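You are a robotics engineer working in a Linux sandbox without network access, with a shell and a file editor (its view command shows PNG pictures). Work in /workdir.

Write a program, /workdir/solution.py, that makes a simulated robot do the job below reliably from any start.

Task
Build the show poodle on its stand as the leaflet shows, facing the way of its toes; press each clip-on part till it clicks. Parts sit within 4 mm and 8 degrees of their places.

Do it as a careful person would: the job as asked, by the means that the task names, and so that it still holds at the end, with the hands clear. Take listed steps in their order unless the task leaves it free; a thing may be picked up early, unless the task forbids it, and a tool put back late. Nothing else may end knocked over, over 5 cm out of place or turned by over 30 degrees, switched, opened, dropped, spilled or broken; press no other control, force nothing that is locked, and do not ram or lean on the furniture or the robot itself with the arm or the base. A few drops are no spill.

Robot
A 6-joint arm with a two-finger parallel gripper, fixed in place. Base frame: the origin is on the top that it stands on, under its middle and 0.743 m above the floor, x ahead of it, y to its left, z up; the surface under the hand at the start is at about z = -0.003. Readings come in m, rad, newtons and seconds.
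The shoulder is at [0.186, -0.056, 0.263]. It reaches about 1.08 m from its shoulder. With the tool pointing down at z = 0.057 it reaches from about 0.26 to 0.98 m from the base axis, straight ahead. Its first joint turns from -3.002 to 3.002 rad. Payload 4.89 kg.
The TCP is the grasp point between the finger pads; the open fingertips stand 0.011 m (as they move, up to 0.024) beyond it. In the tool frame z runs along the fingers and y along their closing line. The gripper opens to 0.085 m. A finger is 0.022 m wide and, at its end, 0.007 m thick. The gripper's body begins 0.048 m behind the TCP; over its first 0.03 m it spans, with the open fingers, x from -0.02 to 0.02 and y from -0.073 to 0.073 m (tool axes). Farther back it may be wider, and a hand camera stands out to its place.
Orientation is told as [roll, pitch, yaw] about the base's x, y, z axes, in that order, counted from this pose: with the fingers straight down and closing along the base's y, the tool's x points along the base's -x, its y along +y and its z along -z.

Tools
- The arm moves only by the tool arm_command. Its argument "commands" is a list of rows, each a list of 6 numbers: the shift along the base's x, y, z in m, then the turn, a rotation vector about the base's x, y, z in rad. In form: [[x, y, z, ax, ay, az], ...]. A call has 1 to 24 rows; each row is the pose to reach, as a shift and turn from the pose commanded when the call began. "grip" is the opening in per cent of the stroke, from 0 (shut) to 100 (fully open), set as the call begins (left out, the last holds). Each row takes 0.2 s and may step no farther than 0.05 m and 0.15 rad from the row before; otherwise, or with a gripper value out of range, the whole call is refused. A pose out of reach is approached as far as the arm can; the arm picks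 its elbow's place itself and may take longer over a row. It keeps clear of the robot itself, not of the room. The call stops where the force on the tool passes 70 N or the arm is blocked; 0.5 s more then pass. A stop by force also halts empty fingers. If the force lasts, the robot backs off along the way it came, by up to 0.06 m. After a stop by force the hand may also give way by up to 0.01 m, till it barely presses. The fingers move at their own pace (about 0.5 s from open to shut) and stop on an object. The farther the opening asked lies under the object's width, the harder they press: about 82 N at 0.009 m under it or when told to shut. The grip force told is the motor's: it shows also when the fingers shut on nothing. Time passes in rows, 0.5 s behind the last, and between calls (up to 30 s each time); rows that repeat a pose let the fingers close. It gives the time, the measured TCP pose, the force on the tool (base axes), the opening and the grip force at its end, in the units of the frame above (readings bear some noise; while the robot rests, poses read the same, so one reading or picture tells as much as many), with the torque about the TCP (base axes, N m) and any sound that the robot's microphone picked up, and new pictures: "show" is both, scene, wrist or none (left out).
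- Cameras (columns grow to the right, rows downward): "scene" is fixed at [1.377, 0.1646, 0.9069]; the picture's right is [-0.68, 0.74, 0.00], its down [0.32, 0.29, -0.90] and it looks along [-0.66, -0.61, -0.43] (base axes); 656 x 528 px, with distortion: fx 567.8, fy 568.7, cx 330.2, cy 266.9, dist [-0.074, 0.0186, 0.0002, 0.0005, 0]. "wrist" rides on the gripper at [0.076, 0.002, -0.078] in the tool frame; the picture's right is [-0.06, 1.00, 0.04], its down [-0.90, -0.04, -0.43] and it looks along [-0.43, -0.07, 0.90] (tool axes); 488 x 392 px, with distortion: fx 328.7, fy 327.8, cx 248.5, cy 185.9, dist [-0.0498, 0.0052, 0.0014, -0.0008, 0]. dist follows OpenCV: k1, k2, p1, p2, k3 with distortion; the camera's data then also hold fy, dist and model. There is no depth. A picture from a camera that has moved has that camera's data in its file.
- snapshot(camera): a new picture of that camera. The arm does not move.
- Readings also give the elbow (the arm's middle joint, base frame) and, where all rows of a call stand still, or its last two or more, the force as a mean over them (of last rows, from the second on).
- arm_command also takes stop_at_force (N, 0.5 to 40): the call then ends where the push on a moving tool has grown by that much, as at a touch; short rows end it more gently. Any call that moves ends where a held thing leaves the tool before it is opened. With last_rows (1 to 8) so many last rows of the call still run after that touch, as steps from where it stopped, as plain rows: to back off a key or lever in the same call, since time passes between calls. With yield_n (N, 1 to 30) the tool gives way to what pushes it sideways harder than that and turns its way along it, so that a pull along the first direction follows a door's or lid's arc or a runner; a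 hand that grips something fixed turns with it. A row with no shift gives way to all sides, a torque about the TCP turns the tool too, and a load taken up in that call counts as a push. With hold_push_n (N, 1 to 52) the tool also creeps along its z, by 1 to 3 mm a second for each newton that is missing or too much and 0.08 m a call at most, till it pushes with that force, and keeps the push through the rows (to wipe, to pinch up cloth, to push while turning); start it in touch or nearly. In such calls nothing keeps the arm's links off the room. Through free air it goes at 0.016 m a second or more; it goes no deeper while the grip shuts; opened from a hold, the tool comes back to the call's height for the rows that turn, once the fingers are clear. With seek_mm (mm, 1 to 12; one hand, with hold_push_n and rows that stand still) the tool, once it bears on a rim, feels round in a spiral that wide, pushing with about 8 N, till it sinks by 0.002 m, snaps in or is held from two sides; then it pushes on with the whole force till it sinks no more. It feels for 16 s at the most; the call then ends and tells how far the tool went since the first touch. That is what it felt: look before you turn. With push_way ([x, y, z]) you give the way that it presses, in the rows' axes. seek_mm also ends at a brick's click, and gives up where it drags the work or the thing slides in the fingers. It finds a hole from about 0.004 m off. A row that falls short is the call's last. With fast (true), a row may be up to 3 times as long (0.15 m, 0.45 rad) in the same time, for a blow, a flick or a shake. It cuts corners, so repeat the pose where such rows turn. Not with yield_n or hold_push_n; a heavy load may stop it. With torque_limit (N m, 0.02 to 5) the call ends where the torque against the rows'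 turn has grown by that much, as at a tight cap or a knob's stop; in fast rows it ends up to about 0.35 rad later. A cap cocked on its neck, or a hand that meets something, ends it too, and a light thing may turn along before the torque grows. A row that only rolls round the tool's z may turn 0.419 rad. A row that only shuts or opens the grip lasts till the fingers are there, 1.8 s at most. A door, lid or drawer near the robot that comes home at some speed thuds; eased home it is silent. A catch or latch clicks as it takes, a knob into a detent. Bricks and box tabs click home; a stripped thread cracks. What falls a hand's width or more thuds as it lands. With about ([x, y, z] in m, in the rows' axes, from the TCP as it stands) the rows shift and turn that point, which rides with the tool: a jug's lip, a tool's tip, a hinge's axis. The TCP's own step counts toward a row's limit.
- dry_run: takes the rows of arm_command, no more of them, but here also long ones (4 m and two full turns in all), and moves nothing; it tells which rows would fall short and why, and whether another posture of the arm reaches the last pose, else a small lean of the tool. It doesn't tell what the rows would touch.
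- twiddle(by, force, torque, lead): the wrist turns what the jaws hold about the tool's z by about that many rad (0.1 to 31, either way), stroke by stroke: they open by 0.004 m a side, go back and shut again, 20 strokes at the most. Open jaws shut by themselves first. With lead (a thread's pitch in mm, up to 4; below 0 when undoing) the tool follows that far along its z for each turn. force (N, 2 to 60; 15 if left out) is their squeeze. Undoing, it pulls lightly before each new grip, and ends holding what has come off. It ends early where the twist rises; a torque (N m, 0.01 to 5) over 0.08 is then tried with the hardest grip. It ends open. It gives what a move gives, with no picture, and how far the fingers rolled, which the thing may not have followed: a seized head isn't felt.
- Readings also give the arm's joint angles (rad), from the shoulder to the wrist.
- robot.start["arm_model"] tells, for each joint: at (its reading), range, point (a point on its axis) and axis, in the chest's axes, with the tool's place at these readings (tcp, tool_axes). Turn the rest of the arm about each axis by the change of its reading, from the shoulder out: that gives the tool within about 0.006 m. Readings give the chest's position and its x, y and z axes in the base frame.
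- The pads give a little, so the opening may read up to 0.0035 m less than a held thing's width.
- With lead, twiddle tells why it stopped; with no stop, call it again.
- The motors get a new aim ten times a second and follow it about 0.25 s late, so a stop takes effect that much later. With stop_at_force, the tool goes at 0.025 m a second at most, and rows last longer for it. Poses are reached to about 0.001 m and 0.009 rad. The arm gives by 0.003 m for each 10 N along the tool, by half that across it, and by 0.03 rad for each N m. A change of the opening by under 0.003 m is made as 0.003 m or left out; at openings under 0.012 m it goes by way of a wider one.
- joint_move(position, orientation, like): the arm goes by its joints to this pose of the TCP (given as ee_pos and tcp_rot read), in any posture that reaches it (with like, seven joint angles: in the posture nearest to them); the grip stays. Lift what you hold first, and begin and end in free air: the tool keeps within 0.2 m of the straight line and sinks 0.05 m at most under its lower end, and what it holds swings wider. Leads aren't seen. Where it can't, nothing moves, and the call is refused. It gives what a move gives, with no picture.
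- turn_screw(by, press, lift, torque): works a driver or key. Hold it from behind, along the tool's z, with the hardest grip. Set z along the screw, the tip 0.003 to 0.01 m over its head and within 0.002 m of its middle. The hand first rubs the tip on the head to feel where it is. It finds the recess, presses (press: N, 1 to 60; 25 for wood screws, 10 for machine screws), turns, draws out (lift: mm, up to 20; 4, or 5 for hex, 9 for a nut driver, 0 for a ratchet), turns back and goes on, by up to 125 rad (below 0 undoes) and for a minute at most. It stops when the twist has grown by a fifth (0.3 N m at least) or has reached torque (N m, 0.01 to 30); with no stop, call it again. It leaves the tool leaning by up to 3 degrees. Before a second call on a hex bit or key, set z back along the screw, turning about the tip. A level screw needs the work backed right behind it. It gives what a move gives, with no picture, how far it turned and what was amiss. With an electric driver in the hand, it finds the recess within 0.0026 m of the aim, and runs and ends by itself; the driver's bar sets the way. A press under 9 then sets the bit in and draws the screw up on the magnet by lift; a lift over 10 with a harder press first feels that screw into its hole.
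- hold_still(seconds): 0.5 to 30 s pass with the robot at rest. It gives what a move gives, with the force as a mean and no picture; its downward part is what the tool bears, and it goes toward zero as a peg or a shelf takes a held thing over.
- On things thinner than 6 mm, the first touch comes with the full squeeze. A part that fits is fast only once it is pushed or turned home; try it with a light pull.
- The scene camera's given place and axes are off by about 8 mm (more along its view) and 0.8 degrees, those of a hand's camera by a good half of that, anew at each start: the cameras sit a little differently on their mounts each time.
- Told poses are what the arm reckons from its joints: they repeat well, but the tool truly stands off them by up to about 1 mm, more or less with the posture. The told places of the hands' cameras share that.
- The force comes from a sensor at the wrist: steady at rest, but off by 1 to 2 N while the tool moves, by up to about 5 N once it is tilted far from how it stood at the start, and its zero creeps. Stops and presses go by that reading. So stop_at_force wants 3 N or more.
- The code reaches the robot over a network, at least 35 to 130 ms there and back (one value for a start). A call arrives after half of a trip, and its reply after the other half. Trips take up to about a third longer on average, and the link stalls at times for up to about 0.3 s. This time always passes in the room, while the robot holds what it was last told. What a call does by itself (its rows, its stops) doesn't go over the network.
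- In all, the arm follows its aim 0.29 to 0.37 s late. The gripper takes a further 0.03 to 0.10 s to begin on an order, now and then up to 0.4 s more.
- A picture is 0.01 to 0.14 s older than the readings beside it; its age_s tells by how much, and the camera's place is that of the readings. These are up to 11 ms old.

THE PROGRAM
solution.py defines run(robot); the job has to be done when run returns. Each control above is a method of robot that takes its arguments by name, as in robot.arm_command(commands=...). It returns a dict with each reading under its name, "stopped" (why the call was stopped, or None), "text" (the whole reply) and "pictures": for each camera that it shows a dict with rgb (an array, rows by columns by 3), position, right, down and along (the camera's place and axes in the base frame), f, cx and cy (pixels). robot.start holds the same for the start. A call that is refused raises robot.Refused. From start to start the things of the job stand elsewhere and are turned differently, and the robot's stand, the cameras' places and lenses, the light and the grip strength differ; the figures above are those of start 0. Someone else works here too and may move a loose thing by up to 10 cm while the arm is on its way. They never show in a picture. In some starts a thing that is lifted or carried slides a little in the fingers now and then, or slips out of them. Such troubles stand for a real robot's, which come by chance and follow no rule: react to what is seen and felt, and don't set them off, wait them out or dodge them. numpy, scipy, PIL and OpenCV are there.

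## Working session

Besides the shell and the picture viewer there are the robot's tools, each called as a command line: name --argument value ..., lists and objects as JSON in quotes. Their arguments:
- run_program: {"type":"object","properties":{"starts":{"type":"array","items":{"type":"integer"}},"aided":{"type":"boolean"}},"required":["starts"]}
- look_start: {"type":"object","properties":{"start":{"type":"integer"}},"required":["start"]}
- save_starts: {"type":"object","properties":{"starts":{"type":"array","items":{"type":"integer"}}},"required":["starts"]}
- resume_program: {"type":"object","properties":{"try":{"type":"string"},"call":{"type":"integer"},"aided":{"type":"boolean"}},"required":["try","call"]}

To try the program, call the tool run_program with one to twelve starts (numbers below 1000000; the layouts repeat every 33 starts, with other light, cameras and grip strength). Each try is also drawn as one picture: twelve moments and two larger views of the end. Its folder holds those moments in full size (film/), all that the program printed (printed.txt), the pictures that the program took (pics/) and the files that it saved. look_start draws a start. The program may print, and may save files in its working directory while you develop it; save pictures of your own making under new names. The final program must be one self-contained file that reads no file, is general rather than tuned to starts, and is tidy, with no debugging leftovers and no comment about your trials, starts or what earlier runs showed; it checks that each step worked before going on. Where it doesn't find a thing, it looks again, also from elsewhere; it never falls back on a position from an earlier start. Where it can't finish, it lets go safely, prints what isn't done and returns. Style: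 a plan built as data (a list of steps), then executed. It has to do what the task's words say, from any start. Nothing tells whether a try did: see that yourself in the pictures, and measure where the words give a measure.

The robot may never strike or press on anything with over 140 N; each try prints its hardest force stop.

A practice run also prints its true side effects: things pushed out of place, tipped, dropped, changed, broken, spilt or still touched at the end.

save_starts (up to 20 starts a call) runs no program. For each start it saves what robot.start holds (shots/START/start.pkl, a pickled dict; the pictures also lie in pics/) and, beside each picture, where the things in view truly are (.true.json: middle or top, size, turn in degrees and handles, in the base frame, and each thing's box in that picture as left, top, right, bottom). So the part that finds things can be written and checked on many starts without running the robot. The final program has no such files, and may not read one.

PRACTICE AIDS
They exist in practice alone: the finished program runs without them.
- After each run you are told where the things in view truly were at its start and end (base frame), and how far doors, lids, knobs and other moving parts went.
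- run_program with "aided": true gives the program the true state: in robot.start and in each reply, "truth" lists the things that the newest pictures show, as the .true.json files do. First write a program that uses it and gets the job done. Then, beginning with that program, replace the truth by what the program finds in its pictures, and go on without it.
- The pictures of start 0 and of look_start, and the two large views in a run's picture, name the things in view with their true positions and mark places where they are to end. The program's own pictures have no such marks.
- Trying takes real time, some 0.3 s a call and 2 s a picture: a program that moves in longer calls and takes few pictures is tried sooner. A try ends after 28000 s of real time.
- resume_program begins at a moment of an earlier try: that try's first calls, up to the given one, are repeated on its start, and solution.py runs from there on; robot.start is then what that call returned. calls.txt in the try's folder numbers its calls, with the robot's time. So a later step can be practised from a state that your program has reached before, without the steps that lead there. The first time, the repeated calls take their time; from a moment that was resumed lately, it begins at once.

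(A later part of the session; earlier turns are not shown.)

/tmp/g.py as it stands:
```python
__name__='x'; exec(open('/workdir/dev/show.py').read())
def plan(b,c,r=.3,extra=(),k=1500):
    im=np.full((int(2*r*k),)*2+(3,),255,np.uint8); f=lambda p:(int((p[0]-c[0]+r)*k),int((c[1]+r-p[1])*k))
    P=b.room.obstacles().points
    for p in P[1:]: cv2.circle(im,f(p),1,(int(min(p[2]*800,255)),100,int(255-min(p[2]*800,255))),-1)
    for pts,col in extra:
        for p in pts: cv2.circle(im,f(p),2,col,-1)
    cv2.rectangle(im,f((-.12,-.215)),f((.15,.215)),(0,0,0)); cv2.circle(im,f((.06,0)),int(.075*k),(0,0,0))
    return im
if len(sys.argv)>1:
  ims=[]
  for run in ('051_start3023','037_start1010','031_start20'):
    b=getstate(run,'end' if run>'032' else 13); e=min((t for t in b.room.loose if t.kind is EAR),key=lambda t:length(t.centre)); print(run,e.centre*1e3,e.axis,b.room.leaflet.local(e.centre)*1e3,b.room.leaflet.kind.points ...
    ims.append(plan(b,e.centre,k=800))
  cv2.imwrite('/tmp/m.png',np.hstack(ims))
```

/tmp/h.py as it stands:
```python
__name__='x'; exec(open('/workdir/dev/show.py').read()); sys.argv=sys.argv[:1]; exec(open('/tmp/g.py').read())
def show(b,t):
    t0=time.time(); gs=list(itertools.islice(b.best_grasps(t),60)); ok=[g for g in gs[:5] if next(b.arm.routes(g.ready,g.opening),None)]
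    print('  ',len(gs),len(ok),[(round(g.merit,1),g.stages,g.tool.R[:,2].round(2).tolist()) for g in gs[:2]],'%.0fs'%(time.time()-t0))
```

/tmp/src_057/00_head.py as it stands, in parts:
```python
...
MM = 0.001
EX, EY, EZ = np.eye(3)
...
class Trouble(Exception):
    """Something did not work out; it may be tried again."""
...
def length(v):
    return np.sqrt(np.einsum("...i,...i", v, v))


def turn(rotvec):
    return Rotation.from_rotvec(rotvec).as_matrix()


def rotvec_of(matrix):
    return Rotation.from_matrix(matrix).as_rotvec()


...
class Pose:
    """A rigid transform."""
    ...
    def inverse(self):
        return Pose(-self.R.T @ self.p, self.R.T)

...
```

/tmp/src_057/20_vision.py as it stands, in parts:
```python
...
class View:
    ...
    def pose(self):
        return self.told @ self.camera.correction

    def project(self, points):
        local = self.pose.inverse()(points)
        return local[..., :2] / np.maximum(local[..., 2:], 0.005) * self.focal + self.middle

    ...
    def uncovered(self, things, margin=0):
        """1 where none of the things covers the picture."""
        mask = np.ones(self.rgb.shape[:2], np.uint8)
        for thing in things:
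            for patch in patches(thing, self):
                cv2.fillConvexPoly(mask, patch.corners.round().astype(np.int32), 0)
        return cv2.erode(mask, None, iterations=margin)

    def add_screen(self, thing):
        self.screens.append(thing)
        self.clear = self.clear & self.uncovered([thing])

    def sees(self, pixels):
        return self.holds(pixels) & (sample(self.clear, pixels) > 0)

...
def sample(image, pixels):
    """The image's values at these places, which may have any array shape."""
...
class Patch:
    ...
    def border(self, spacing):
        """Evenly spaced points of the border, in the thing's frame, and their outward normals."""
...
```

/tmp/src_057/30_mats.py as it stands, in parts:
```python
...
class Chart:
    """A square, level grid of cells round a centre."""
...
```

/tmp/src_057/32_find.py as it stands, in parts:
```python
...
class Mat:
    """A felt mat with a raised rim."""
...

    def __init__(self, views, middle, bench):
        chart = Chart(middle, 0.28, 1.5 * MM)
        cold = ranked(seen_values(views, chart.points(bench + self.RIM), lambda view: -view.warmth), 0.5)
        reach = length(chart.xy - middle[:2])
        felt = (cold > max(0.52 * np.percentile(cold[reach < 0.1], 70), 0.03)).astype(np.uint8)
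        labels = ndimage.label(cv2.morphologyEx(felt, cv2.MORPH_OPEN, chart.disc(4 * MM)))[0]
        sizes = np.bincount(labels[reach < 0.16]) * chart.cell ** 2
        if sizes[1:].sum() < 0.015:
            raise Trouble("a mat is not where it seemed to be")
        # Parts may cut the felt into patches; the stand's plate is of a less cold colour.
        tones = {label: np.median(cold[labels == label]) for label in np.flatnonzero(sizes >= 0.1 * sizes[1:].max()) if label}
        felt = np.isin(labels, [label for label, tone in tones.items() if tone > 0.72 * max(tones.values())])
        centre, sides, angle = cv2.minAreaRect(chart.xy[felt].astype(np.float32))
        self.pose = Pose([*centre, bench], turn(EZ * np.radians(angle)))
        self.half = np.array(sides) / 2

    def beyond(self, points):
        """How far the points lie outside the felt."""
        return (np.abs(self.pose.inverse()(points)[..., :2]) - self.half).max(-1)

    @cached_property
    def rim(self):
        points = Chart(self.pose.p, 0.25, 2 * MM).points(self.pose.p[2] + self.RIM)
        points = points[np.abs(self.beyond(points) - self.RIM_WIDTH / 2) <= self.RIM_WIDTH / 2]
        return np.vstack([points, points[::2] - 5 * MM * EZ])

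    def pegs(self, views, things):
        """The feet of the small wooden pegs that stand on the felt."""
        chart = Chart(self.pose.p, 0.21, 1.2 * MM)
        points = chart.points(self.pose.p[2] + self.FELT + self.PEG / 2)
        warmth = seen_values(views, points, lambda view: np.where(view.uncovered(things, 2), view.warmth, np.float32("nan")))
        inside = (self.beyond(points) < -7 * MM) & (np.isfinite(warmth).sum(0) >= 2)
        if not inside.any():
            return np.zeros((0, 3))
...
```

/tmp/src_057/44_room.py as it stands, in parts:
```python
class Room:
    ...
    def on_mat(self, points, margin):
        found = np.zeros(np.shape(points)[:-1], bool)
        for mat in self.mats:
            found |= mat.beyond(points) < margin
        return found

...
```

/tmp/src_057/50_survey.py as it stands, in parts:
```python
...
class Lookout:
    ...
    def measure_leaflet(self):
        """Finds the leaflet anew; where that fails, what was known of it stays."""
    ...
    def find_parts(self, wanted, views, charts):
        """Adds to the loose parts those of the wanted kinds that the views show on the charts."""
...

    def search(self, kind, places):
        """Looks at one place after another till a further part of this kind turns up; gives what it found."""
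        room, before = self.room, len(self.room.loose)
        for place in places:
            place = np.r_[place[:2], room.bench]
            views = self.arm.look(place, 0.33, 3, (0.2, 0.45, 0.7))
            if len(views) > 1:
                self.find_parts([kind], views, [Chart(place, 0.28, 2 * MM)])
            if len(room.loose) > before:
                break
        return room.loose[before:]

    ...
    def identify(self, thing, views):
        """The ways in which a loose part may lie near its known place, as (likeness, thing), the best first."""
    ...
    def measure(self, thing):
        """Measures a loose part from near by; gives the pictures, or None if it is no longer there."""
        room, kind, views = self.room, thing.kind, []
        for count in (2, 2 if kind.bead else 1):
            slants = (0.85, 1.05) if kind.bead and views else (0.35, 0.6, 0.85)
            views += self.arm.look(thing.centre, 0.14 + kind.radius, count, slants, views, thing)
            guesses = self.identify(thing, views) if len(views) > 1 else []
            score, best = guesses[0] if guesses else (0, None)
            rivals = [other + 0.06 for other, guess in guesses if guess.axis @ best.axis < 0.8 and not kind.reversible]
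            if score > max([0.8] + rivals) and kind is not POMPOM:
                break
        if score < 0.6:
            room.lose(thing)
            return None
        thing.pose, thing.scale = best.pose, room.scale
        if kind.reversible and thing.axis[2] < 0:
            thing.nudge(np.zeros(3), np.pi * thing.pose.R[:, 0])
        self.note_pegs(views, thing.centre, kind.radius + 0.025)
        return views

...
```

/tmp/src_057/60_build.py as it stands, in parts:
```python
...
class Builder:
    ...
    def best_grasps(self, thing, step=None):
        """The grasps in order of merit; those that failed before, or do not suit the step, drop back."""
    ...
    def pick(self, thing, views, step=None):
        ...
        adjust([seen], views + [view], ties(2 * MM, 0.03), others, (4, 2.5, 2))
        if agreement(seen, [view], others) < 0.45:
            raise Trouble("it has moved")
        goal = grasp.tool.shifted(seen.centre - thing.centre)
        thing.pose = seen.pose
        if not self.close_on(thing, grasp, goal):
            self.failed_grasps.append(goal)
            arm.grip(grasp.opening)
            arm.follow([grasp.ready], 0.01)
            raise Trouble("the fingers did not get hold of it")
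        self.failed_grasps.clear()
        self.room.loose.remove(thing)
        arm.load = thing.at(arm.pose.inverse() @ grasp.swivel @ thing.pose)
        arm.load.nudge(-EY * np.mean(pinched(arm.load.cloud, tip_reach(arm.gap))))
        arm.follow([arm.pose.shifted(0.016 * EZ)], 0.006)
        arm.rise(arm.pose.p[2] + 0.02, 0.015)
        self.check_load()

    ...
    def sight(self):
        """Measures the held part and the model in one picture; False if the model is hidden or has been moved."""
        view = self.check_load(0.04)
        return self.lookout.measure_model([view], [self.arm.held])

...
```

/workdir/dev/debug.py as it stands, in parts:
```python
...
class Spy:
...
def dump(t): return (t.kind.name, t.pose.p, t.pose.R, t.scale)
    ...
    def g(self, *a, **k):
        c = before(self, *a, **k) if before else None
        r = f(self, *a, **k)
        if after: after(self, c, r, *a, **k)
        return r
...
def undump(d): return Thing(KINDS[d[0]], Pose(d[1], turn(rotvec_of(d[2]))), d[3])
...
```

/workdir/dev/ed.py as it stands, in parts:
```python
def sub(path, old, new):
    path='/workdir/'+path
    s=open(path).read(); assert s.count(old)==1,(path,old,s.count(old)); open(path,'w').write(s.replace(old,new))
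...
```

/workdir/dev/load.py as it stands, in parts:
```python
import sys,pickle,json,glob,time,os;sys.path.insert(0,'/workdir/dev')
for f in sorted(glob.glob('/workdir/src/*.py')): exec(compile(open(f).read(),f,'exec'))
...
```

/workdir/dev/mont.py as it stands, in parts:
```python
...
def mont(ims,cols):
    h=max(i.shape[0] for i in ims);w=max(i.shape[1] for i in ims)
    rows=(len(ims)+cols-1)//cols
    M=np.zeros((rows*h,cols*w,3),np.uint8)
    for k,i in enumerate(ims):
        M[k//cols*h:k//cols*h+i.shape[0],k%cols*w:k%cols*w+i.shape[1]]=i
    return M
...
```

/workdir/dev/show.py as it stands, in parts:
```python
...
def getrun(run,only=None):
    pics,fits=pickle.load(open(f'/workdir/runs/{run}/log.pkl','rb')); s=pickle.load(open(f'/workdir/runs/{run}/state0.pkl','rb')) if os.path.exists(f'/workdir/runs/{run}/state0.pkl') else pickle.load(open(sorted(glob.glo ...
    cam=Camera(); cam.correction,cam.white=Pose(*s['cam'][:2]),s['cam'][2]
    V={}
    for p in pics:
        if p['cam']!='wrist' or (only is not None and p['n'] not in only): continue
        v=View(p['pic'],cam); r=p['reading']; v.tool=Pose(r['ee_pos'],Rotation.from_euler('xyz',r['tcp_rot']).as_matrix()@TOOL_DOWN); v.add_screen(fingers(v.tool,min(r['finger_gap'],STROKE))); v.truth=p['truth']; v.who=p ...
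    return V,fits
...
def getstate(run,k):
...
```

View /tmp/m.png

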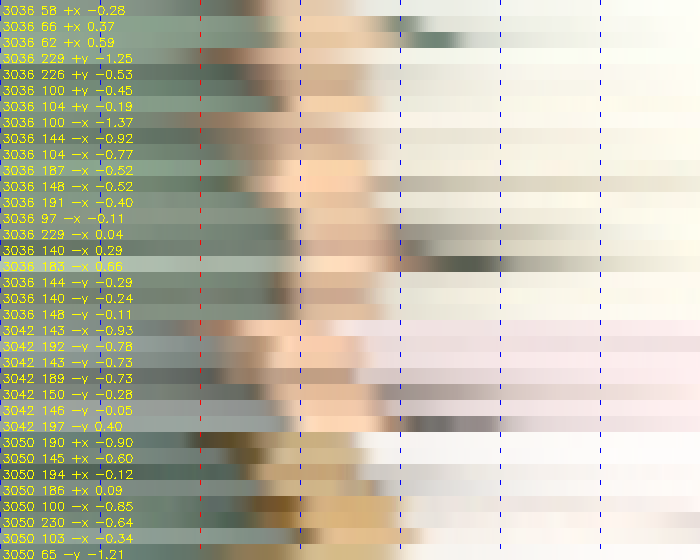

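```bash
cd /workdir && cat > /tmp/b.py <<'E'
import pickle,glob,numpy as np
np.set_printoptions(precision=1,suppress=True)
for f in sorted(glob.glob('runs/05*/state0.pkl')+glob.glob('runs/04[6-9]*/state0.pkl')):
    s=pickle.load(open(f,'rb')); print(f.split('/')[1][-4:],' '.join(str(np.sort(h)*1e3-np.array([125,135])*s['scale']) for p,R,h in s['mats']),end=' | ')
E
python3 /tmp/b.py; grep -n "Mat\b\|Mat\.\|on_mat\|\.half\|\.rim\b\|beyond(\|\.outside(" src/*.py | cut -c1-190
```

```text
3017 [-3.1 -3.8] [-3.9 -4.8] | 3020 [-2.6 -3.4] [-3.3 -3.7] | 3023 [-4.3 -4.1] [-4.4 -5.2] | 3027 [-3.4 -4.4] [-3.9 -4.8] | 3028 [-3.7 -3.9] [-4.2 -4.5] | 3029 [-3.5 -3.2] [-3.1 -4.3] | 3030 [-3.7 -4.1] [-4.1 -5.4] | 3031 [-3.7 -4.2] [-3.9 -4.7] | 3032 [-3.1 -3.7] [-3.4 -4.1] | 3033 [-3.4 -3.8] [-3.4 -4.2] | 3034 [-3.4 -4.6] [-4.3 -5.4] | 3035 [-4.1 -4.2] [-4.  -4.3] | 3055 [-3.4 -4.5] [-3.1 -5. ] | 3056 [-4.  -3.9] [-3.8 -5.8] | 3058 [-3.6 -4.5] [-3.5 -4.4] | 3036 [-3.6 -4.2] [-4.1 -4.7] | 3037 [-3.5 -4.6] [-3.4 -4.8] | 3038 [-3.5 -4.1] [-4.1 -5. ] | 3039 [-3.8 -3.3] [-4.5 -4.4] | 3040 [-3.8 -4.5] [-3.2 -4.5] | 3041 [-4.1 -4.6] [-4.3 -5.3] | 3042 [-2.7 -3.4] [-3.3 -3.5] | 3043 [-4.1 -4.8] [-4.6 -5.3] | 3044 [-3. -4.] [-3.2 -4.3] | 3045 [-3.4 -3.4] [-4.  -4.3] | 3046 [-4.4 -5. ] [-4.4 -4.8] | 3047 [-3.2 -4.1] [-3.9 -4.5] | src/32_find.py:31:class Mat:
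src/32_find.py:50:        self.half = np.array(sides) / 2
src/32_find.py:52:    def beyond(self, points):
src/32_find.py:54:        return (np.abs(self.pose.inverse()(points)[..., :2]) - self.half).max(-1)
src/32_find.py:59:        points = points[np.abs(self.beyond(points) - self.RIM_WIDTH / 2) <= self.RIM_WIDTH / 2]
src/32_find.py:67:        inside = (self.beyond(points) < -7 * MM) & (np.isfinite(warmth).sum(0) >= 2)
src/32_find.py:208:    palest = np.select([room.on_mat(ground, -2 * MM), room.on_mat(ground, Mat.RIM_WIDTH + MM)], [-0.01, np.inf], 0.04)
src/32_find.py:209:    remote = np.clip(3 * room.outside(ground) - 0.1, 0, 0.25) if room.mats else 0  # the bench may have ended there
src/44_room.py:35:    def on_mat(self, points, margin):
src/44_room.py:38:            found |= mat.beyond(points) < margin
src/44_room.py:42:        height = Mat.FELT * self.on_mat(points, Mat.RIM_WIDTH)
src/44_room.py:51:        solid += [self.pegs + 2 * MM * heading(angle) + share * Mat.PEG * EZ
src/44_room.py:53:        return Obstacles(np.vstack([BASE_PLATE.cloud] + [mat.rim for mat in self.mats] + solid), self.floor)
src/44_room.py:57:        corners = [mat.pose(np.c_[mat.half * [(1, 1), (1, -1), (-1, 1), (-1, -1)], np.zeros(4)])
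src/44_room.py:75:            space, outside = np.minimum(tree.query(places)[0], thing.kind.radius + 0.015), self.outside(places)
src/44_room.py:87:        outside = self.outside(points, 0.12 if thing.kind.jaws else 0)
src/50_survey.py:76:        room.mats = [Mat(views, middle, room.bench) for middle in middles]
src/50_survey.py:81:        room.mats = [Mat(views, middle, room.bench) for middle in middles]
src/50_survey.py:125:        shown = seen_values(views, room.pegs + Mat.PEG / 2 * EZ, lambda view: view.uncovered(room.things, 8))
```

```bash
cd /workdir && cat > /tmp/e.py <<'E'
exec(open('/workdir/dev/ed.py').read())
sub('src/32_find.py','''    def __init__(self, views, middle, bench):
        chart = Chart(middle, 0.28''','''    def __init__(self, views, middle, bench, scale):
        chart = Chart(middle, 0.28''')
sub('src/32_find.py','''        self.pose = Pose([*centre, bench], turn(EZ * np.radians(angle)))
        self.half = np.array(sides) / 2
''','''        self.pose = Pose([*centre, bench], turn(EZ * np.radians(angle + 90 * (sides[0] > sides[1]))))
        self.half = np.array([125, 135]) * MM * scale
''')
sub('src/32_find.py','''    @cached_property
    def rim(self):
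        points = Chart(self.pose.p, 0.25, 2 * MM).points(self.pose.p[2] + self.RIM)
        points = points[np.abs(self.beyond(points) - self.RIM_WIDTH / 2) <= self.RIM_WIDTH / 2]
        return np.vstack([points, points[::2] - 5 * MM * EZ])
''','''    def border(self, count, margin=0.0):
        """So many points on each side, `margin` outside the felt, and their outward normals, in the mat's frame."""
        normals = np.repeat([EX, EY, -EX, -EY], count, 0)
        along = np.tile(np.linspace(-1, 1, count), 4)[:, None] * np.cross(EZ, normals)
        return np.r_[self.half + margin, 0] * (normals + along), normals

    @property
    def rim(self):
        return self.pose(np.vstack([self.border(120, share * self.RIM_WIDTH)[0] + height * EZ
                                    for share in (0.1, 0.9) for height in (self.FELT, self.RIM)]))

    def felt_edge(self, view, things, reach):
        """Where the picture shows the felt to end: points of the border, their normals, and how far out from them."""
        points, normals = self.border(50)
        from_outside = ((self.pose.inverse()(view.pose.p) - points) * normals).sum(1) > 0
        points[:, 2] = np.where(from_outside, self.RIM, self.FELT)
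        steps = np.arange(-reach, reach, 0.25 * MM)
        pixels = view.project(self.pose(points[:, None] + steps[:, None] * normals[:, None]))
        warmth = sample(view.warmth, pixels) * view.sees(pixels) * sample(view.uncovered(things, 2), pixels)
        felt, wood = warmth[:, :-12], warmth[:, 12:]
        rise = (wood - felt) * (felt < -0.03) * (wood > 0.06)
        found = rise.any(1)
        return points[found], normals[found], steps[6 + rise.argmax(1)][found]

    def follow(self, views, things):
        """Measures anew where the mat lies, if enough of its rim shows; gives how it has moved."""
        before = self.pose
        for reach in (0.04, 0.015, 0.008):
            edges = [self.felt_edge(view, things, reach) for view in views]
            points, normals, offsets = (np.concatenate(column) for column in zip(*edges))
            slopes, step = np.c_[normals[:, :2], np.cross(points, normals)[:, 2]], np.zeros(3)
            for spread in np.geomspace(reach, 1.5 * MM, 8):
                weights = 1 / (1 + ((offsets - slopes @ step) / spread) ** 2) ** 2
                step = np.linalg.solve((slopes.T * weights) @ slopes + np.diag([1, 1, 0.02]), (slopes.T * weights) @ offsets)
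            self.pose = self.pose @ Pose(np.r_[step[:2], 0], turn(step[2] * EZ))
        if weights.sum() < 20:
            self.pose = before
        return self.pose @ before.inverse()
''')
sub('src/32_find.py','self.beyond(points) < -7 * MM','self.beyond(points) < -11 * MM')
s=open('src/50_survey.py').read().replace('Mat(views, middle, room.bench)','Mat(views, middle, room.bench, room.scale)'); open('src/50_survey.py','w').write(s)
E
python3 /tmp/e.py; grep -n cached_property src/*.py; cat dev/load.py; cat > /tmp/a.py <<'E'
RUN=__import__('sys').argv[1]
exec(open('/tmp/h.py').read())
V,fits=getrun(RUN); b=getstate(RUN,0); room=b.room
for m in room.mats: m.half=np.where(m.half<m.half.max(),125,135)*MM*room.scale; m.p0=m.pose
out=[]; ims=[]
for n,tag,t,others,*_ in fits:
    if tag!='measure': continue
    t=undump(t); things=[t]+[undump(o) for o in others]
    vs=[V[k] for k in sorted(V) if k<=n][-2:]
    for v in vs: v.add_screen(room.leaflet)
    for i,m in enumerate(room.mats):
        mv=m.follow(vs,things); d=m.p0.inverse()@m.pose
        if length(mv.p)>1e-9: out.append('%d:%d(%.1f %.1f %.1f°)'%(n,i,*d.p[:2]*1e3,np.degrees(rotvec_of(d.R)[2])))
    v=vs[-1]; im=(255*(v.rgb.clip(0,255)/255)**.7).astype(np.uint8)[...,::-1].copy()
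    for m in room.mats:
      for p in v.project(m.pose(m.border(30,2.5*MM)[0]+Mat.RIM*EZ)): 
        if np.all(np.abs(p)<2000): cv2.circle(im,tuple(int(round(x)) for x in p),2,(0,0,255),-1)
    cv2.putText(im,str(n),(3,24),0,.8,(0,255,255)); ims.append(cv2.resize(im,None,fx=.6,fy=.6,interpolation=cv2.INTER_AREA))
print(RUN,' '.join(out))
sys.path.insert(0,'/workdir/dev'); from mont import mont
cv2.imwrite('/tmp/m.png',mont(ims[4:34:2],5))
E
for r in 057_start3036 057_start3041 057_start3038 060_start3050; do python3 /tmp/a.py $r; done
```

```text
src/00_head.py:10:from functools import cached_property
src/10_solids.py:13:    @cached_property
src/15_parts.py:21:    @cached_property
import sys,pickle,json,glob,time,os;sys.path.insert(0,'/workdir/dev')
for f in sorted(glob.glob('/workdir/src/*.py')): exec(compile(open(f).read(),f,'exec'))
exec(open('/workdir/dev/draw.py').read())
np.set_printoptions(precision=2,suppress=True,linewidth=170)
057_start3036 62:1(-0.9 -0.4 0.1°) 100:1(-0.2 -0.1 0.3°) 144:1(-0.3 0.5 0.1°) 187:1(-0.3 0.6 0.1°) 229:1(-0.1 -0.1 0.1°) 255:0(0.7 0.7 -0.1°) 255:1(-1.5 -2.1 0.3°) 299:1(-0.2 -0.3 0.2°) 324:0(0.7 0.2 -1.3°) 324:1(-0.4 -0.7 0.2°) 366:1(-0.9 -0.8 0.3°) 388:0(0.9 -0.1 -0.2°) 388:1(-0.9 0.0 0.4°) 430:1(-1.0 -0.6 0.2°) 453:1(-0.3 -0.3 0.1°) 479:0(0.9 0.1 -0.2°) 523:1(-0.2 -0.2 -0.0°) 571:0(0.7 0.2 -0.2°) 571:1(-0.2 1.7 0.2°) 611:0(0.7 0.4 -0.0°) 611:1(-0.2 2.8 0.0°) 653:0(0.0 -0.0 0.0°) 700:0(0.2 0.3 -0.1°) 751:0(0.5 0.2 -0.1°) 778:0(0.7 -0.1 -0.1°) 819:0(-0.5 -0.3 -0.1°) 843:0(0.4 -0.3 -0.0°) 843:1(-0.2 2.4 0.4°) 867:0(0.8 -0.2 -0.1°) 912:0(0.3 0.2 -0.1°) 955:0(1.0 -0.1 -0.3°) 955:1(-0.2 2.8 0.6°) 979:0(-0.1 0.4 -0.0°) 1004:0(4.4 -3.2 -0.0°) 1029:0(5.0 -0.7 0.1°) 1080:0(5.0 -1.2 -0.2°)
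057_start3041 146:1(0.7 -1.1 0.1°) 162:1(0.6 0.3 0.1°) 202:1(-0.5 -0.2 0.1°) 239:1(0.5 0.3 -0.1°) 282:1(-0.3 0.4 -0.1°) 353:1(0.1 -1.7 0.3°) 394:1(0.4 0.3 -0.1°) 421:1(0.9 -1.9 0.5°) 448:0(-2.1 1.9 0.1°) 448:1(-0.1 -1.9 0.3°) 475:0(-2.2 2.5 0.2°) 475:1(-0.2 -1.5 0.1°) 518:1(0.7 -0.7 -0.2°) 541:1(1.1 -1.9 0.3°) 566:1(0.8 -1.6 0.4°) 605:1(0.2 -0.2 0.1°) 628:1(-0.4 -0.2 -0.2°) 653:1(-0.2 -1.2 0.1°) 694:1(0.4 -0.4 0.0°) 731:0(-3.0 2.7 0.5°) 731:1(-1.2 -0.1 -0.2°) 758:0(-0.8 -1.0 -0.1°) 814:0(-0.1 0.2 0.0°) 854:0(-1.3 0.2 -0.2°) 897:0(-1.5 0.9 -0.1°) 942:0(-0.6 1.2 0.1°) 942:1(-1.2 -5.0 0.1°) 990:0(-0.6 0.2 -0.1°) 1038:0(-0.8 1.5 0.2°) 1082:0(-0.4 0.3 0.2°) 1082:1(-1.2 -5.0 -0.4°) 1123:0(-0.3 0.1 -0.2°) 1123:1(0.2 -5.0 0.2°) 1151:0(-1.2 0.1 0.0°) 1177:0(-1.1 0.0 0.1°) 1231:0(-2.2 -1.2 -0.7°)
057_start3038 60:1(1.0 0.0 0.1°) 100:1(2.3 -0.3 -0.6°) 142:1(1.8 0.1 -0.6°) 181:1(0.7 -1.0 -0.3°) 224:1(0.4 0.9 0.4°) 255:0(0.7 0.7 -0.4°) 255:1(1.2 -3.0 0.7°) 300:1(2.0 -0.6 0.2°) 327:0(-0.8 1.9 -0.3°) 372:1(2.0 0.3 -0.4°) 399:0(0.2 0.5 -0.1°) 439:1(1.0 -0.3 0.4°) 467:1(1.2 -1.6 0.0°) 515:1(0.2 -0.7 -0.2°) 556:0(0.6 -0.8 0.0°) 600:0(0.3 -1.2 -0.1°) 646:0(0.7 1.5 -0.2°) 698:0(1.1 0.3 -0.3°) 716:0(0.1 -0.7 -0.1°) 716:1(-3.0 -0.7 -0.3°) 761:0(1.0 -0.7 0.1°) 807:0(1.4 -1.8 -0.1°) 831:0(1.1 -1.8 -0.0°) 884:0(1.1 -1.1 0.0°) 910:0(0.6 -1.4 0.1°) 955:0(0.2 -1.2 0.3°) 994:0(0.8 -0.7 -0.1°) 994:1(-2.4 -0.7 -0.3°) 1022:0(0.1 -0.7 -0.1°) 1070:0(-1.7 0.8 0.0°)
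060_start3050 61:1(-1.7 -0.6 0.8°) 103:1(-1.4 -1.0 0.5°) 145:1(-0.5 -1.0 0.6°) 190:1(-0.9 -0.6 0.5°) 230:1(-0.5 -0.4 0.5°) 247:1(-6.4 -3.1 -0.7°) 264:1(-10.3 -3.1 -2.0°) 283:1(-17.9 -6.8 -2.2°) 308:1(-17.9 -6.9 -2.4°) 326:1(-26.9 -7.3 -3.7°) 344:1(-36.7 -8.9 -6.2°) 364:1(-48.0 -9.3 -7.2°) 414:1(-46.7 -9.9 -7.9°) 445:0(0.1 0.1 -0.2°) 470:0(-0.2 0.3 -0.2°) 512:1(-47.2 -10.5 -8.0°) 529:1(-46.0 -12.9 -9.3°) 547:1(-46.9 -10.6 -8.4°) 564:1(-51.5 -12.0 -10.7°) 581:1(-52.6 -10.0 -9.8°) 605:1(-52.8 -7.9 -9.7°) 623:1(-52.9 -7.5 -9.6°) 653:1(-54.3 -10.0 -9.3°) 671:0(2.9 0.3 0.2°) 671:1(-54.3 -9.9 -9.4°) 697:0(4.0 1.0 -0.3°) 697:1(-54.3 -10.0 -9.7°) 723:0(0.2 0.9 -0.1°) 770:0(0.2 -0.7 -0.3°) 770:1(-53.8 -7.7 -9.8°) 798:0(0.3 0.7 -0.1°) 823:0(0.3 1.0 -0.1°) 869:1(-53.7 -9.8 -9.4°) 886:1(-55.5 -9.4 -9.7°) 998:0(0.3 1.0 -0.1°) 1039:0(3.8 0.5 0.1°) 1081:0(-0.4 0.5 -0.1°) 1124:0(1.1 0.5 0.1°) 1167:0(1.2 -0.1 0.2°) 1208:0(-0.4 -0.5 -0.1°) 1253:0(1.0 0.6 0.1°) 1295:0(0.2 0.4 -0.1°) 1323:0(0.3 0.8 -0.1°) 1352:0(-0.7 -0.9 -0.1°) 1380:0(-0.3 -0.2 0.0°) 1412:0(-0.4 -0.2 -0.2°) 1454:0(0.9 -0.6 -0.4°)
```

View /tmp/m.png

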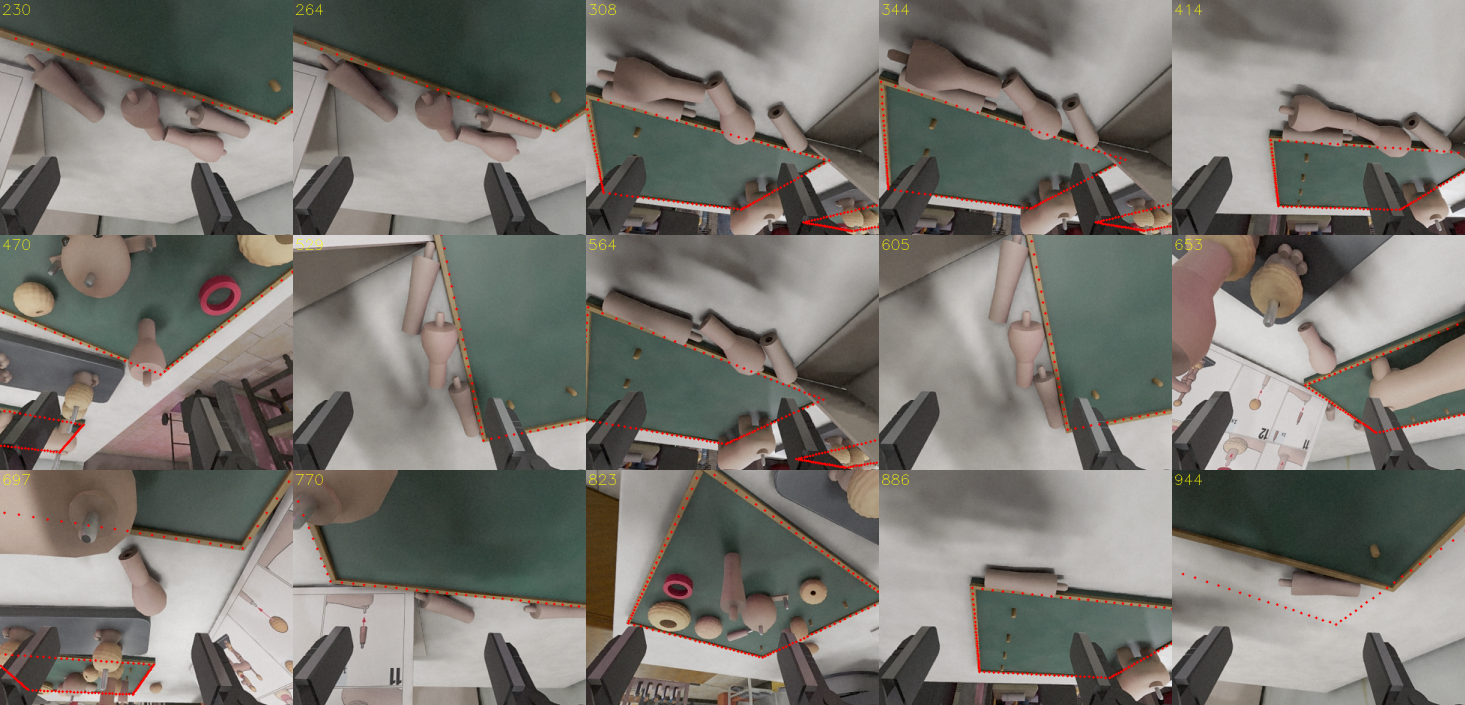

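```bash
cd /workdir && cat > /tmp/e.py <<'E'
exec(open('/workdir/dev/ed.py').read())
sub('src/32_find.py','''        from_outside = ((self.pose.inverse()(view.pose.p) - points) * normals).sum(1) > 0
        points[:, 2] = np.where(from_outside, self.RIM, self.FELT)
''','''        sight = self.pose.inverse()(view.pose.p) - points
        slant = (sight * normals).sum(1) / sight[:, 2]
        points[:, 2] = np.where(slant > 0, self.RIM, self.FELT)  # from outside, the rim hides the felt's end
''')
sub('src/32_find.py','found = rise.any(1)\n','found = rise.any(1) & (np.abs(slant) < 1) & (length(sight) < 0.4)\n')
sub('src/32_find.py','for reach in (0.04, 0.015, 0.008):','for reach in (0.1, 0.04, 0.015, 0.008):')
E
python3 /tmp/e.py; sed -i 's/^print(RUN.*/print(RUN,len(out)," ".join(o for o in out if "3050" in RUN or max(abs(float(x)) for x in o.split("(")[1].split()[:2])>2.2))/' /tmp/a.py; (for r in 057_start30{36,37,38,39,40,41,42,43,44,45,46,47}; do python3 /tmp/a.py $r; done) > /tmp/o1 2>&1 & (for r in 054_start30{27,28,29,30,31,32,33,34,35,55,56,58}; do python3 /tmp/a.py $r; done) >/tmp/o2 2>&1; wait; cat /tmp/o1 /tmp/o2 | cut -c1-400;  python3 /tmp/a.py 060_start3050
```

```text
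057_start3036 28 1004:0(3.4 -3.2 -0.1°) 1029:0(5.0 -0.7 0.1°)
057_start3037 31 1098:0(4.4 -3.4 -1.1°) 1129:0(4.5 -3.6 -1.2°) 1182:0(5.3 -3.6 -1.1°)
057_start3038 27 60:1(1.3 -2.3 0.2°)
057_start3039 31 
057_start3040 26 
057_start3041 30 
057_start3042 29 
057_start3043 30 1068:0(1.6 -5.8 0.2°) 1194:0(1.2 -5.1 0.1°)
057_start3044 29 917:0(-0.3 -3.4 0.3°) 959:0(-0.8 -3.9 0.4°) 1005:0(-1.1 -3.7 0.4°) 1032:0(-0.7 -3.9 0.5°) 1087:0(-1.7 -4.4 0.1°)
057_start3045 27 
057_start3046 25 988:0(7.7 0.5 -0.7°) 1040:0(8.5 0.6 -0.7°)
057_start3047 30 414:1(-3.2 0.0 0.7°) 440:1(-3.7 0.1 0.9°) 506:1(-3.7 0.1 0.7°) 533:1(-3.3 0.6 0.9°) 575:1(-3.8 1.0 0.9°) 603:1(-3.1 1.2 0.7°) 642:1(-2.4 1.2 0.8°) 1141:1(-3.1 1.2 0.6°)
054_start3027 28 
054_start3028 27 
054_start3029 26 
054_start3030 27 
054_start3031 28 
054_start3032 23 
054_start3033 27 
054_start3034 31 
054_start3035 22 
054_start3055 30 
054_start3056 31 119:1(-2.6 -1.0 0.7°) 246:1(-2.5 -0.3 0.7°)
054_start3058 31 
060_start3050 47 61:1(-1.6 -0.0 0.5°) 103:1(-1.5 0.0 0.6°) 145:1(-0.7 0.0 0.5°) 190:1(-0.8 -0.1 0.4°) 230:1(-1.0 -0.2 0.6°) 247:1(-7.3 -2.8 -0.4°) 264:1(-10.2 -2.8 -1.9°) 283:1(-18.7 -6.7 -2.1°) 308:1(-19.0 -6.7 -2.1°) 326:1(-27.4 -7.2 -3.6°) 344:1(-37.9 -8.6 -5.7°) 364:1(-48.0 -9.4 -7.2°) 414:1(-47.7 -9.8 -7.9°) 445:0(-0.1 0.1 -0.1°) 470:0(0.0 -0.1 -0.2°) 512:1(-47.5 -10.6 -8.1°) 529:1(-47.4 -12.0 -8.3°) 547:1(-47.3 -10.5 -8.2°) 564:1(-53.1 -9.9 -9.5°) 581:1(-53.5 -9.4 -9.3°) 605:1(-53.4 -10.7 -9.6°) 623:1(-53.4 -10.8 -9.7°) 653:1(-52.6 -10.1 -9.3°) 671:1(-52.6 -10.2 -9.4°) 697:1(-52.6 -10.2 -9.7°) 723:0(-0.0 0.6 -0.0°) 770:1(-53.2 -9.7 -9.5°) 798:0(-0.0 0.6 0.0°) 823:0(0.1 0.8 -0.0°) 869:1(-53.6 -9.8 -9.4°) 886:1(-55.7 -9.4 -9.7°) 916:1(-3.0 -1.5 2.6°) 944:1(-2.8 -0.8 2.5°) 972:1(-3.0 -1.4 2.4°) 998:0(0.1 0.8 -0.0°)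 1039:1(-2.7 -1.2 2.4°) 1081:0(-0.1 0.5 -0.1°) 1124:0(-0.1 0.9 -0.1°) 1167:0(-0.1 0.8 -0.0°) 1208:0(-0.4 -0.7 -0.2°) 1253:0(-0.9 0.7 0.0°) 1295:0(-0.1 0.4 -0.1°) 1323:0(-0.2 0.5 0.1°) 1352:0(0.3 0.5 -0.1°) 1380:0(0.5 1.1 -0.1°) 1412:0(0.2 0.4 -0.2°) 1454:0(-0.4 0.4 0.1°)
```

```bash
cd /workdir && grep -A22 "#895 " runs/060_start3050/trace.txt | cut -c1-200; cat > /tmp/e.py <<'E'
exec(open('/workdir/dev/ed.py').read())
sub('src/50_survey.py','''    def search(self, kind, places):''','''    def follow_mats(self, views):
        """Notes how the mats have slid, with all that is on them."""
        room = self.room
        for mat in room.mats:
            riders, pegs = [thing for thing in room.loose if mat.beyond(thing.centre) < 0], mat.beyond(room.pegs) < 0
            move = mat.follow(views, room.things)
            room.pegs[pegs] = move(room.pegs[pegs])
            for thing in riders:
                thing.pose = move @ thing.pose

    def search(self, kind, places):''')
sub('src/50_survey.py','''            if len(views) > 1:
                self.find_parts([kind]''','''            if len(views) > 1:
                self.follow_mats(views)
                self.find_parts([kind]''')
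sub('src/50_survey.py','''            guesses = self.identify(thing, views) if''','''            self.follow_mats(views)
            guesses = self.identify(thing, views) if''')
E
python3 /tmp/e.py; sed -n '/^class Thing/,/^class Group/p' src/15_parts.py | head -60; python3 - <<'E'
exec(open('/tmp/h.py').read())
R={}
for d in sorted(glob.glob('/workdir/runs/0*/state0.pkl')):
    n=d.split('/')[-2]
    if n>'025': R[int(n.split('start')[1])%33]=n
print(len(R),R); pickle.dump(R,open('/tmp/R.pkl','wb'))
E
```

```text
  #895 t1804 3 [0. 0. 0.] {'grip': 14.2} -> [ 219.7 -886.1   26.2] F [-0.3, -0.7, 3.8] gap 22.8/87 
  gap 22.8/87 True
  #896 t1806 4 [ 0.  0. 16.]  -> [ 220.9 -885.3   40.5] F [0.6, -0.3, 0.1] gap 22.8/86 
  #897 t1807 3 [-0. -0. 20.]  -> [ 219.8 -885.6   60.4] F [0.3, -0.1, 0.4] gap 12.0/0 {'stopped': 'stopped in row 3: the held thing left the tool; the commanded pose is now the measured one'}
 TROUBLE the foreleg slipped out of the fingers
  #898 t1808 3 [0. 0. 0.] {'grip': 49.4} -> [ 219.8 -885.7   60.6] F [0.0, -0.2, -0.1] gap 42.0/0 
  #899 t1810 7 [-9.4 -3.6 49. ]  -> [ 210.5 -889.1  109.8] F [0.3, 0.3, -0.2] gap 42.0/0 
 SEARCH foreleg [ 228.9 -896.2   37.3] 1
  #901 t1813 9 [-33.9  27.2 101.9]  -> [ 176.7 -862.2  211.9] F [0.8, -0.4, -0.2] gap 42.0/0 
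  #902 t1815 3 [0. 0. 0.] {'grip': 100.0} -> [ 176.6 -862.2  211.6] F [0.9, -0.4, -0.4] gap 85.2/0 
  #903 pic look
  #905 t1820 19 [152.4  21.2 -21.9]  -> [ 329.3 -840.5  189.2] F [-0.1, -0.6, 0.6] gap 85.2/0 
  #906 pic look
  #908 t1824 18 [-87.7 -50.4  30.8]  -> [ 241.3 -890.9  220. ] F [0.9, -0.3, 0.9] gap 85.2/0 
  #909 pic look
  #911 t1830 21 [  58.8    9.4 -139. ]  -> [ 299.9 -881.8   81.7] F [0.1, -1.3, 0.1] gap 85.2/0 
  #912 t1831 1 [0. 0. 0.]  -> [ 299.9 -881.7   81.5] F [-0.1, -1.2, -0.1] gap 85.2/0 
  #913 pic look
  #915 t1836 19 [-54.9  -5.8  45.2]  -> [ 245.3 -887.3  126.9] F [0.2, -1.0, 1.1] gap 85.2/0 
  #916 pic look
 measure foreleg [ 279.1 -904.     3.3] moved [-0.2 -0.2  0.1] tilt 87 err [ 0.1 -0.   0.3] truetilt 87 like 0.97 views 2
 GRASPS 4
 GRASPS 0
class Thing:
    """A part of some kind, at a pose and in the kit's size."""

    def __init__(self, kind, pose, scale=1.0):
        self.kind, self.pose, self.scale = kind, pose, scale
        self.pieces = kind.pieces

    def at(self, pose):
        return Thing(self.kind, pose, self.scale)

    def world(self, points):
        return self.pose(np.asarray(points) * self.scale)

    def local(self, points):
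        return self.pose.inverse()(points) / self.scale

    @property
    def centre(self):
        return self.world(self.kind.centre)

    @property
    def axis(self):
        return self.pose.R[:, 2]

    @property
    def cloud(self):
        return self.world(self.kind.cloud)

    def nudge(self, shift, rotvec=(0, 0, 0), growth=0.0):
        centre, R = self.centre + shift, turn(rotvec) @ self.pose.R
        self.scale += growth
        self.pose = Pose(centre - R @ self.kind.centre * self.scale, R)

    def squash(self, way, width):
        """Flattens the outline along `way`, as fingers that are `width` apart do to a soft part."""
        way = self.pose.R.T @ way
        share = np.clip(1 - width / (np.ptp(self.kind.points @ way) * self.scale), 0, 0.12)
        self.pieces = [Piece((piece.points - share * np.outer((piece.points - self.kind.centre) @ way, way)) / MM,
                             piece.colour, piece.facing) for piece in self.kind.pieces]

    def shows_in(self, view):
        return bool(view.holds(view.project(self.world(self.kind.points[::8]))).any())

    def overlaps(self, other, eye):
        a, b = self.centre - eye, other.centre - eye
        return angle_between(a, b) < 1.2 * (self.kind.radius / length(a) + other.kind.radius / length(b))

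    def contains(self, points, margin=0.0):
        local = self.local(points)
        inside = np.zeros(len(local), bool)
        for piece in self.pieces:
            near = length(local - piece.centre) < piece.radius + margin
            if piece.facing is None and near.any():
                inside[near] |= (local[near] @ piece.planes[:, :3].T + piece.planes[:, 3]).max(1) < margin
        return inside


class Group(Thing):
32 {10: '057_start3046', 11: '057_start3047', 12: '029_start12', 14: '060_start3050', 15: '029_start15', 16: '029_start16', 17: '051_start3020', 18: '060_start3054', 19: '054_start3055', 21: '029_start21', 22: '054_start3058', 23: '029_start23', 2: '057_start3038', 20: '054_start3056', 24: '054_start3027', 25: '054_start3028', 26: '054_start3029', 27: '054_start3030', 3: '057_start3039', 30: '054_start3033', 32: '054_start3035', 4: '057_start3040', 6: '057_start3042', 7: '057_start3043', 28: '054_start3031', 29: '054_start3032', 31: '054_start3034', 0: '057_start3036', 1: '057_start3037', 5: '057_start3041', 8: '057_start3044', 9: '057_start3045'}
```

```bash
cd /workdir && cat > /tmp/c.py <<'E'
PART=int(__import__('sys').argv[1])
exec(open('/tmp/h.py').read()); cv2.setNumThreads(1)
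R=pickle.load(open('/tmp/R.pkl','rb'))
for lay in sorted(R)[PART::2]:
    b=getstate(R[lay],0); room=b.room
    old=[m.half for m in room.mats]; new=[np.where(h<h.max(),125,135)*MM*room.scale for h in old]
    def use(H):
        for m,h in zip(room.mats,H): m.half=h
    use(new); tree=cKDTree(np.vstack([m.rim for m in room.mats])); out=[]
    for t in room.loose:
        d=tree.query(t.cloud)[0].min()
        if d>0.016: continue
        res=[]
        for H in (old,new):
            use(H); g=next(b.best_grasps(t),None); res.append('none' if g is None else '%.0f'%g.merit+('s' if length(rotvec_of(g.swivel.R))>.01 else '')+('a' if abs(g.tool.R[:,1]@t.axis)>.8 else ''))
        out.append('%s %s%.0f %s>%s'%(t.kind.name[:4],'in' if room.on_mat(t.centre,0) else 'out',d*1e3,*res))
    print(lay,'; '.join(out),flush=True)
E
export OMP_NUM_THREADS=1; timeout 560 python3 /tmp/c.py 0 > /tmp/o1 2>&1 & timeout 560 python3 /tmp/c.py 1 > /tmp/o2 2>&1; wait; sort -n /tmp/o1 /tmp/o2
```

```text
0 topk in11 8>8; mane in5 7>8; fore in1 -9a>-7; hind out1 -1>-1; fore out0 -12a>-15a; body in5 8>8
1 topk out14 8>8; ankl in13 8>8; hind in7 -3>-3; fore out10 -17>-22s; hind out3 -15>-15; fore out0 -10a>-11a; mane in1 5>5; ear in1 6>7; body in2 8>8; tail in1 -13>-11
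2 coll in12 8>8; hind out1 -2>-2; ankl in1 7>7; fore in7 -12>-10s; body in1 5>5; topk out1 8>8; hind in4 -3>-3
3 ankl in9 8>8; pomp in8 6>7; mane in5 7>8; ankl in4 6>6; fore in5 -7>-7; fore out1 -14>-14; topk out1 8>8; body out4 5>5
4 topk out5 8>8; ear in10 -8>-8; ear out7 -11a>-13a; tail out1 -11>-15; neck in10 7>7; hind in1 -0>-0; ankl out1 4>-0; body in1 7>7
5 fore out8 -9>-11; ankl in15 8>8; ear in8 7>7; hind out0 -8>-8; mane out1 8>8; ankl in3 -10a>-10a; coll out12 7>7; body in3 8>8
6 ankl in7 8>8; ankl out8 4>3; mane in7 8>8; fore out7 -1>-1; ear in8 -14a>-11a; ankl in7 7>7; hind in13 -9>-9; hind in13 -3>-3; fore in5 -14>-14
7 coll in12 8>8; neck out12 8>8; fore in8 -12>-12; head in15 5>5; ear in11 7>7; ankl in4 7>7; topk in1 7>8; body in2 8>8; pomp in3 2>2
8 ankl in15 8>8; fore in11 -11a>-10a; ankl in12 8>8; mane in0 4>5; neck out13 8>8; ear in13 -9>-8; hind out1 -7>-7; pomp in3 6>6; fore in3 -4>-3; tail out0 -2>-3; body in10 7>7
9 ear in12 8>8; mane in1 6>6; fore in1 -14>-12s; hind in2 -8>-8; hind out1 -6>-10; topk in4 7>7; body in11 -3>-3; coll out14 7>7
10 hind out16 -9s>-15s; ear in8 -5>-5; hind in8 1>1; coll out15 8>8; fore in1 -3>-3; ankl in6 -3>-3; ankl in4 1>1; topk out1 8>8
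11 topk in11 8>8; mane in4 8>8; hind out1 -16>-16; coll out3 8>6; hind out5 -10a>-10a; fore in1 -6>-7; body in2 7>7; ankl out1 6>6
12 pomp in12 5>6; ear in1 -8>-8; hind out12 -10s>-14; mane in5 6>7; topk in6 7>8; fore in3 -9>-8; hind out0 -9>-9; fore in0 -5>-4; body out7 8>8; tail in1 -19>-19
15 pomp in6 6>7; mane in11 5>6; neck in16 7>7; ankl in1 5>4; head in3 2>2; fore in16 8>8; ankl in3 7>7; tail in14 6>6; body in8 -8>-8; hind in1 -3>-3
17 topk out15 8>8; mane out8 8>8; ankl in16 8>8; fore out8 -16>-16; body in1 6>6; tail in1 -20>-16
```

```bash
cd /workdir && cat > /tmp/e.py <<'E'
exec(open('/workdir/dev/ed.py').read())
sub('src/60_build.py','''            arm.follow([grasp.ready], 0.01)
            raise Trouble("the fingers did not get hold of it")''','''            arm.follow([grasp.ready], 0.01)
            if len(self.failed_grasps) % 2 == 0:  # such tries may push things against the leaflet
                self.lookout.measure_leaflet()
            raise Trouble("the fingers did not get hold of it")''')
E
python3 /tmp/e.py
sed -i 's/sorted(R)\[PART::2\]/[[14],[k for k in sorted(R) if k>17 or k==16]][PART]/' /tmp/c.py; export OMP_NUM_THREADS=1; (python3 /tmp/c.py 0 > /tmp/o1 2>&1 &) ; (python3 /tmp/c.py 1 > /tmp/o2 2>&1 &)
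for r in 058 060; do python3 - $r <<'E'
import sys,re
L=[l.split() for l in open(f'/workdir/runs/{sys.argv[1]}_start3054/calls.txt')]
s=''; 
for l in L: s+={'snapshot':'P','dry_run':'d','arm_command':'a'}[l[3]]
o=re.sub(r'a{2,}',lambda m:str(len(m[0])),s); print(o,'\n')
E
done
```

```text
Pad2PdaPd2PdaPd2PdaPdaPdaPdaPdaPdaPdaPdaPdaPdaPd2PdaPd2Pd2P4PdaPaP10d2PdaPdaPd2Pd2P4Pd2P3P9d2Pd2PdaPdaPd2P5PdaP3P10d2PdaPdaPd2Pd2P4PdaPaP10d2Pd2PdaPd2Pd2P7PdaP4d2Pd2Pd2P5PdaP3P12d2PdaPdaPdaPd2P4PdaP4d2PdaPd3P4PdaP4d2PdaPd2P4PdaPaP12d2PdaPdaPd2Pd2P4Pd2P4d2PdaPd2P7PdaP3P12d2PdaPdaPd2Pd2P5PdaP4d2PdaPd3P7Pd2P4d2PdaPd2P5Pd2P2P12d2PdaPdaPdaPd2P4Pd2P3P12d2PdaPd2Pd2PdaPd2Pd2P7PdaPaP11d2PdaPd2Pd2Pd2P8Pd2PaP15d2PdaPdaPdaPd2P7Pd2P3P14d2PdaPdaPdaPd2P7Pd2PaP18d2Pd2Pd2PdaPd3P4Pd2P4d2PdaPd2P4PdaP3P12d2Pd2PdaPd2Pd2P5PdaP4d2PdaPd3P5Pd2P4d2Pd2Pd2P4Pd2PaP11d2PdaPd2PdaPd2P4Pd2P3P10d2PdaPd2Pd2Pd2P7PdaP3P16d2PdaPdaPdaPdaPdaPd2P4PdaP2P10d2PdaPdaPd2PdaPdaPa 

Pad2PdaPd2PdaPd2PdaPdaPdaPdaPdaPdaPdaPdaPdaPdaPd2PdaPd2Pd2P4PdaP3P12d2PdaPdaPd2Pd2P4Pd2P3P11d2Pd2PdaPdaPd2P4PdaP3P10d2PdaPdaPd2Pd2P4PdaP3P12d2PdaPdaPdaPd2P7Pd2P4d3Pd2Pd2P4PdaP3P12d2PdaPdaPdaPd2P4PdaP4d2PdaPd3P4PdaP4d2PdaPd2P4PdaP3P14d2PdaPdaPd2PdaP5PdaP4daPdaPd4P7Pd2P3P13d2PdaPdaPdaPd2P4PdaP4d2Pd2Pd3P5Pd2P4d2PdaPd2P4Pd2P3P12d2PdaPdaPd2PdaPd2P4Pd2P3P14d2PdaPd2Pd2PdaPd2Pd2P4PdaPaP10d2PdaPd2PdaPd2P5Pd2P3P11d2PdaPd2PdaPd2P4PdaP4d2Pd2Pd2P4Pd2P3P12d2PdaPdaPdaPd2P7Pd3P3P17d2PdaPd2PdaPd2P4Pd2P4d2PdaPd2P4PdaP2P10d2Pd2PdaPd2Pd2P4PdaP4d2PdaPd3P4Pd2P4d2Pd2Pd2P4Pd2PaP9d2PdaPd2PdaPd2P4Pd2P3P11d2PdaPd2Pd2Pd2P4PdaPaP12d2PdaPdaPdaPdaPdaPd2P4PdaPaP8d2PdaPdaPd2PdaPdaPa 
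```

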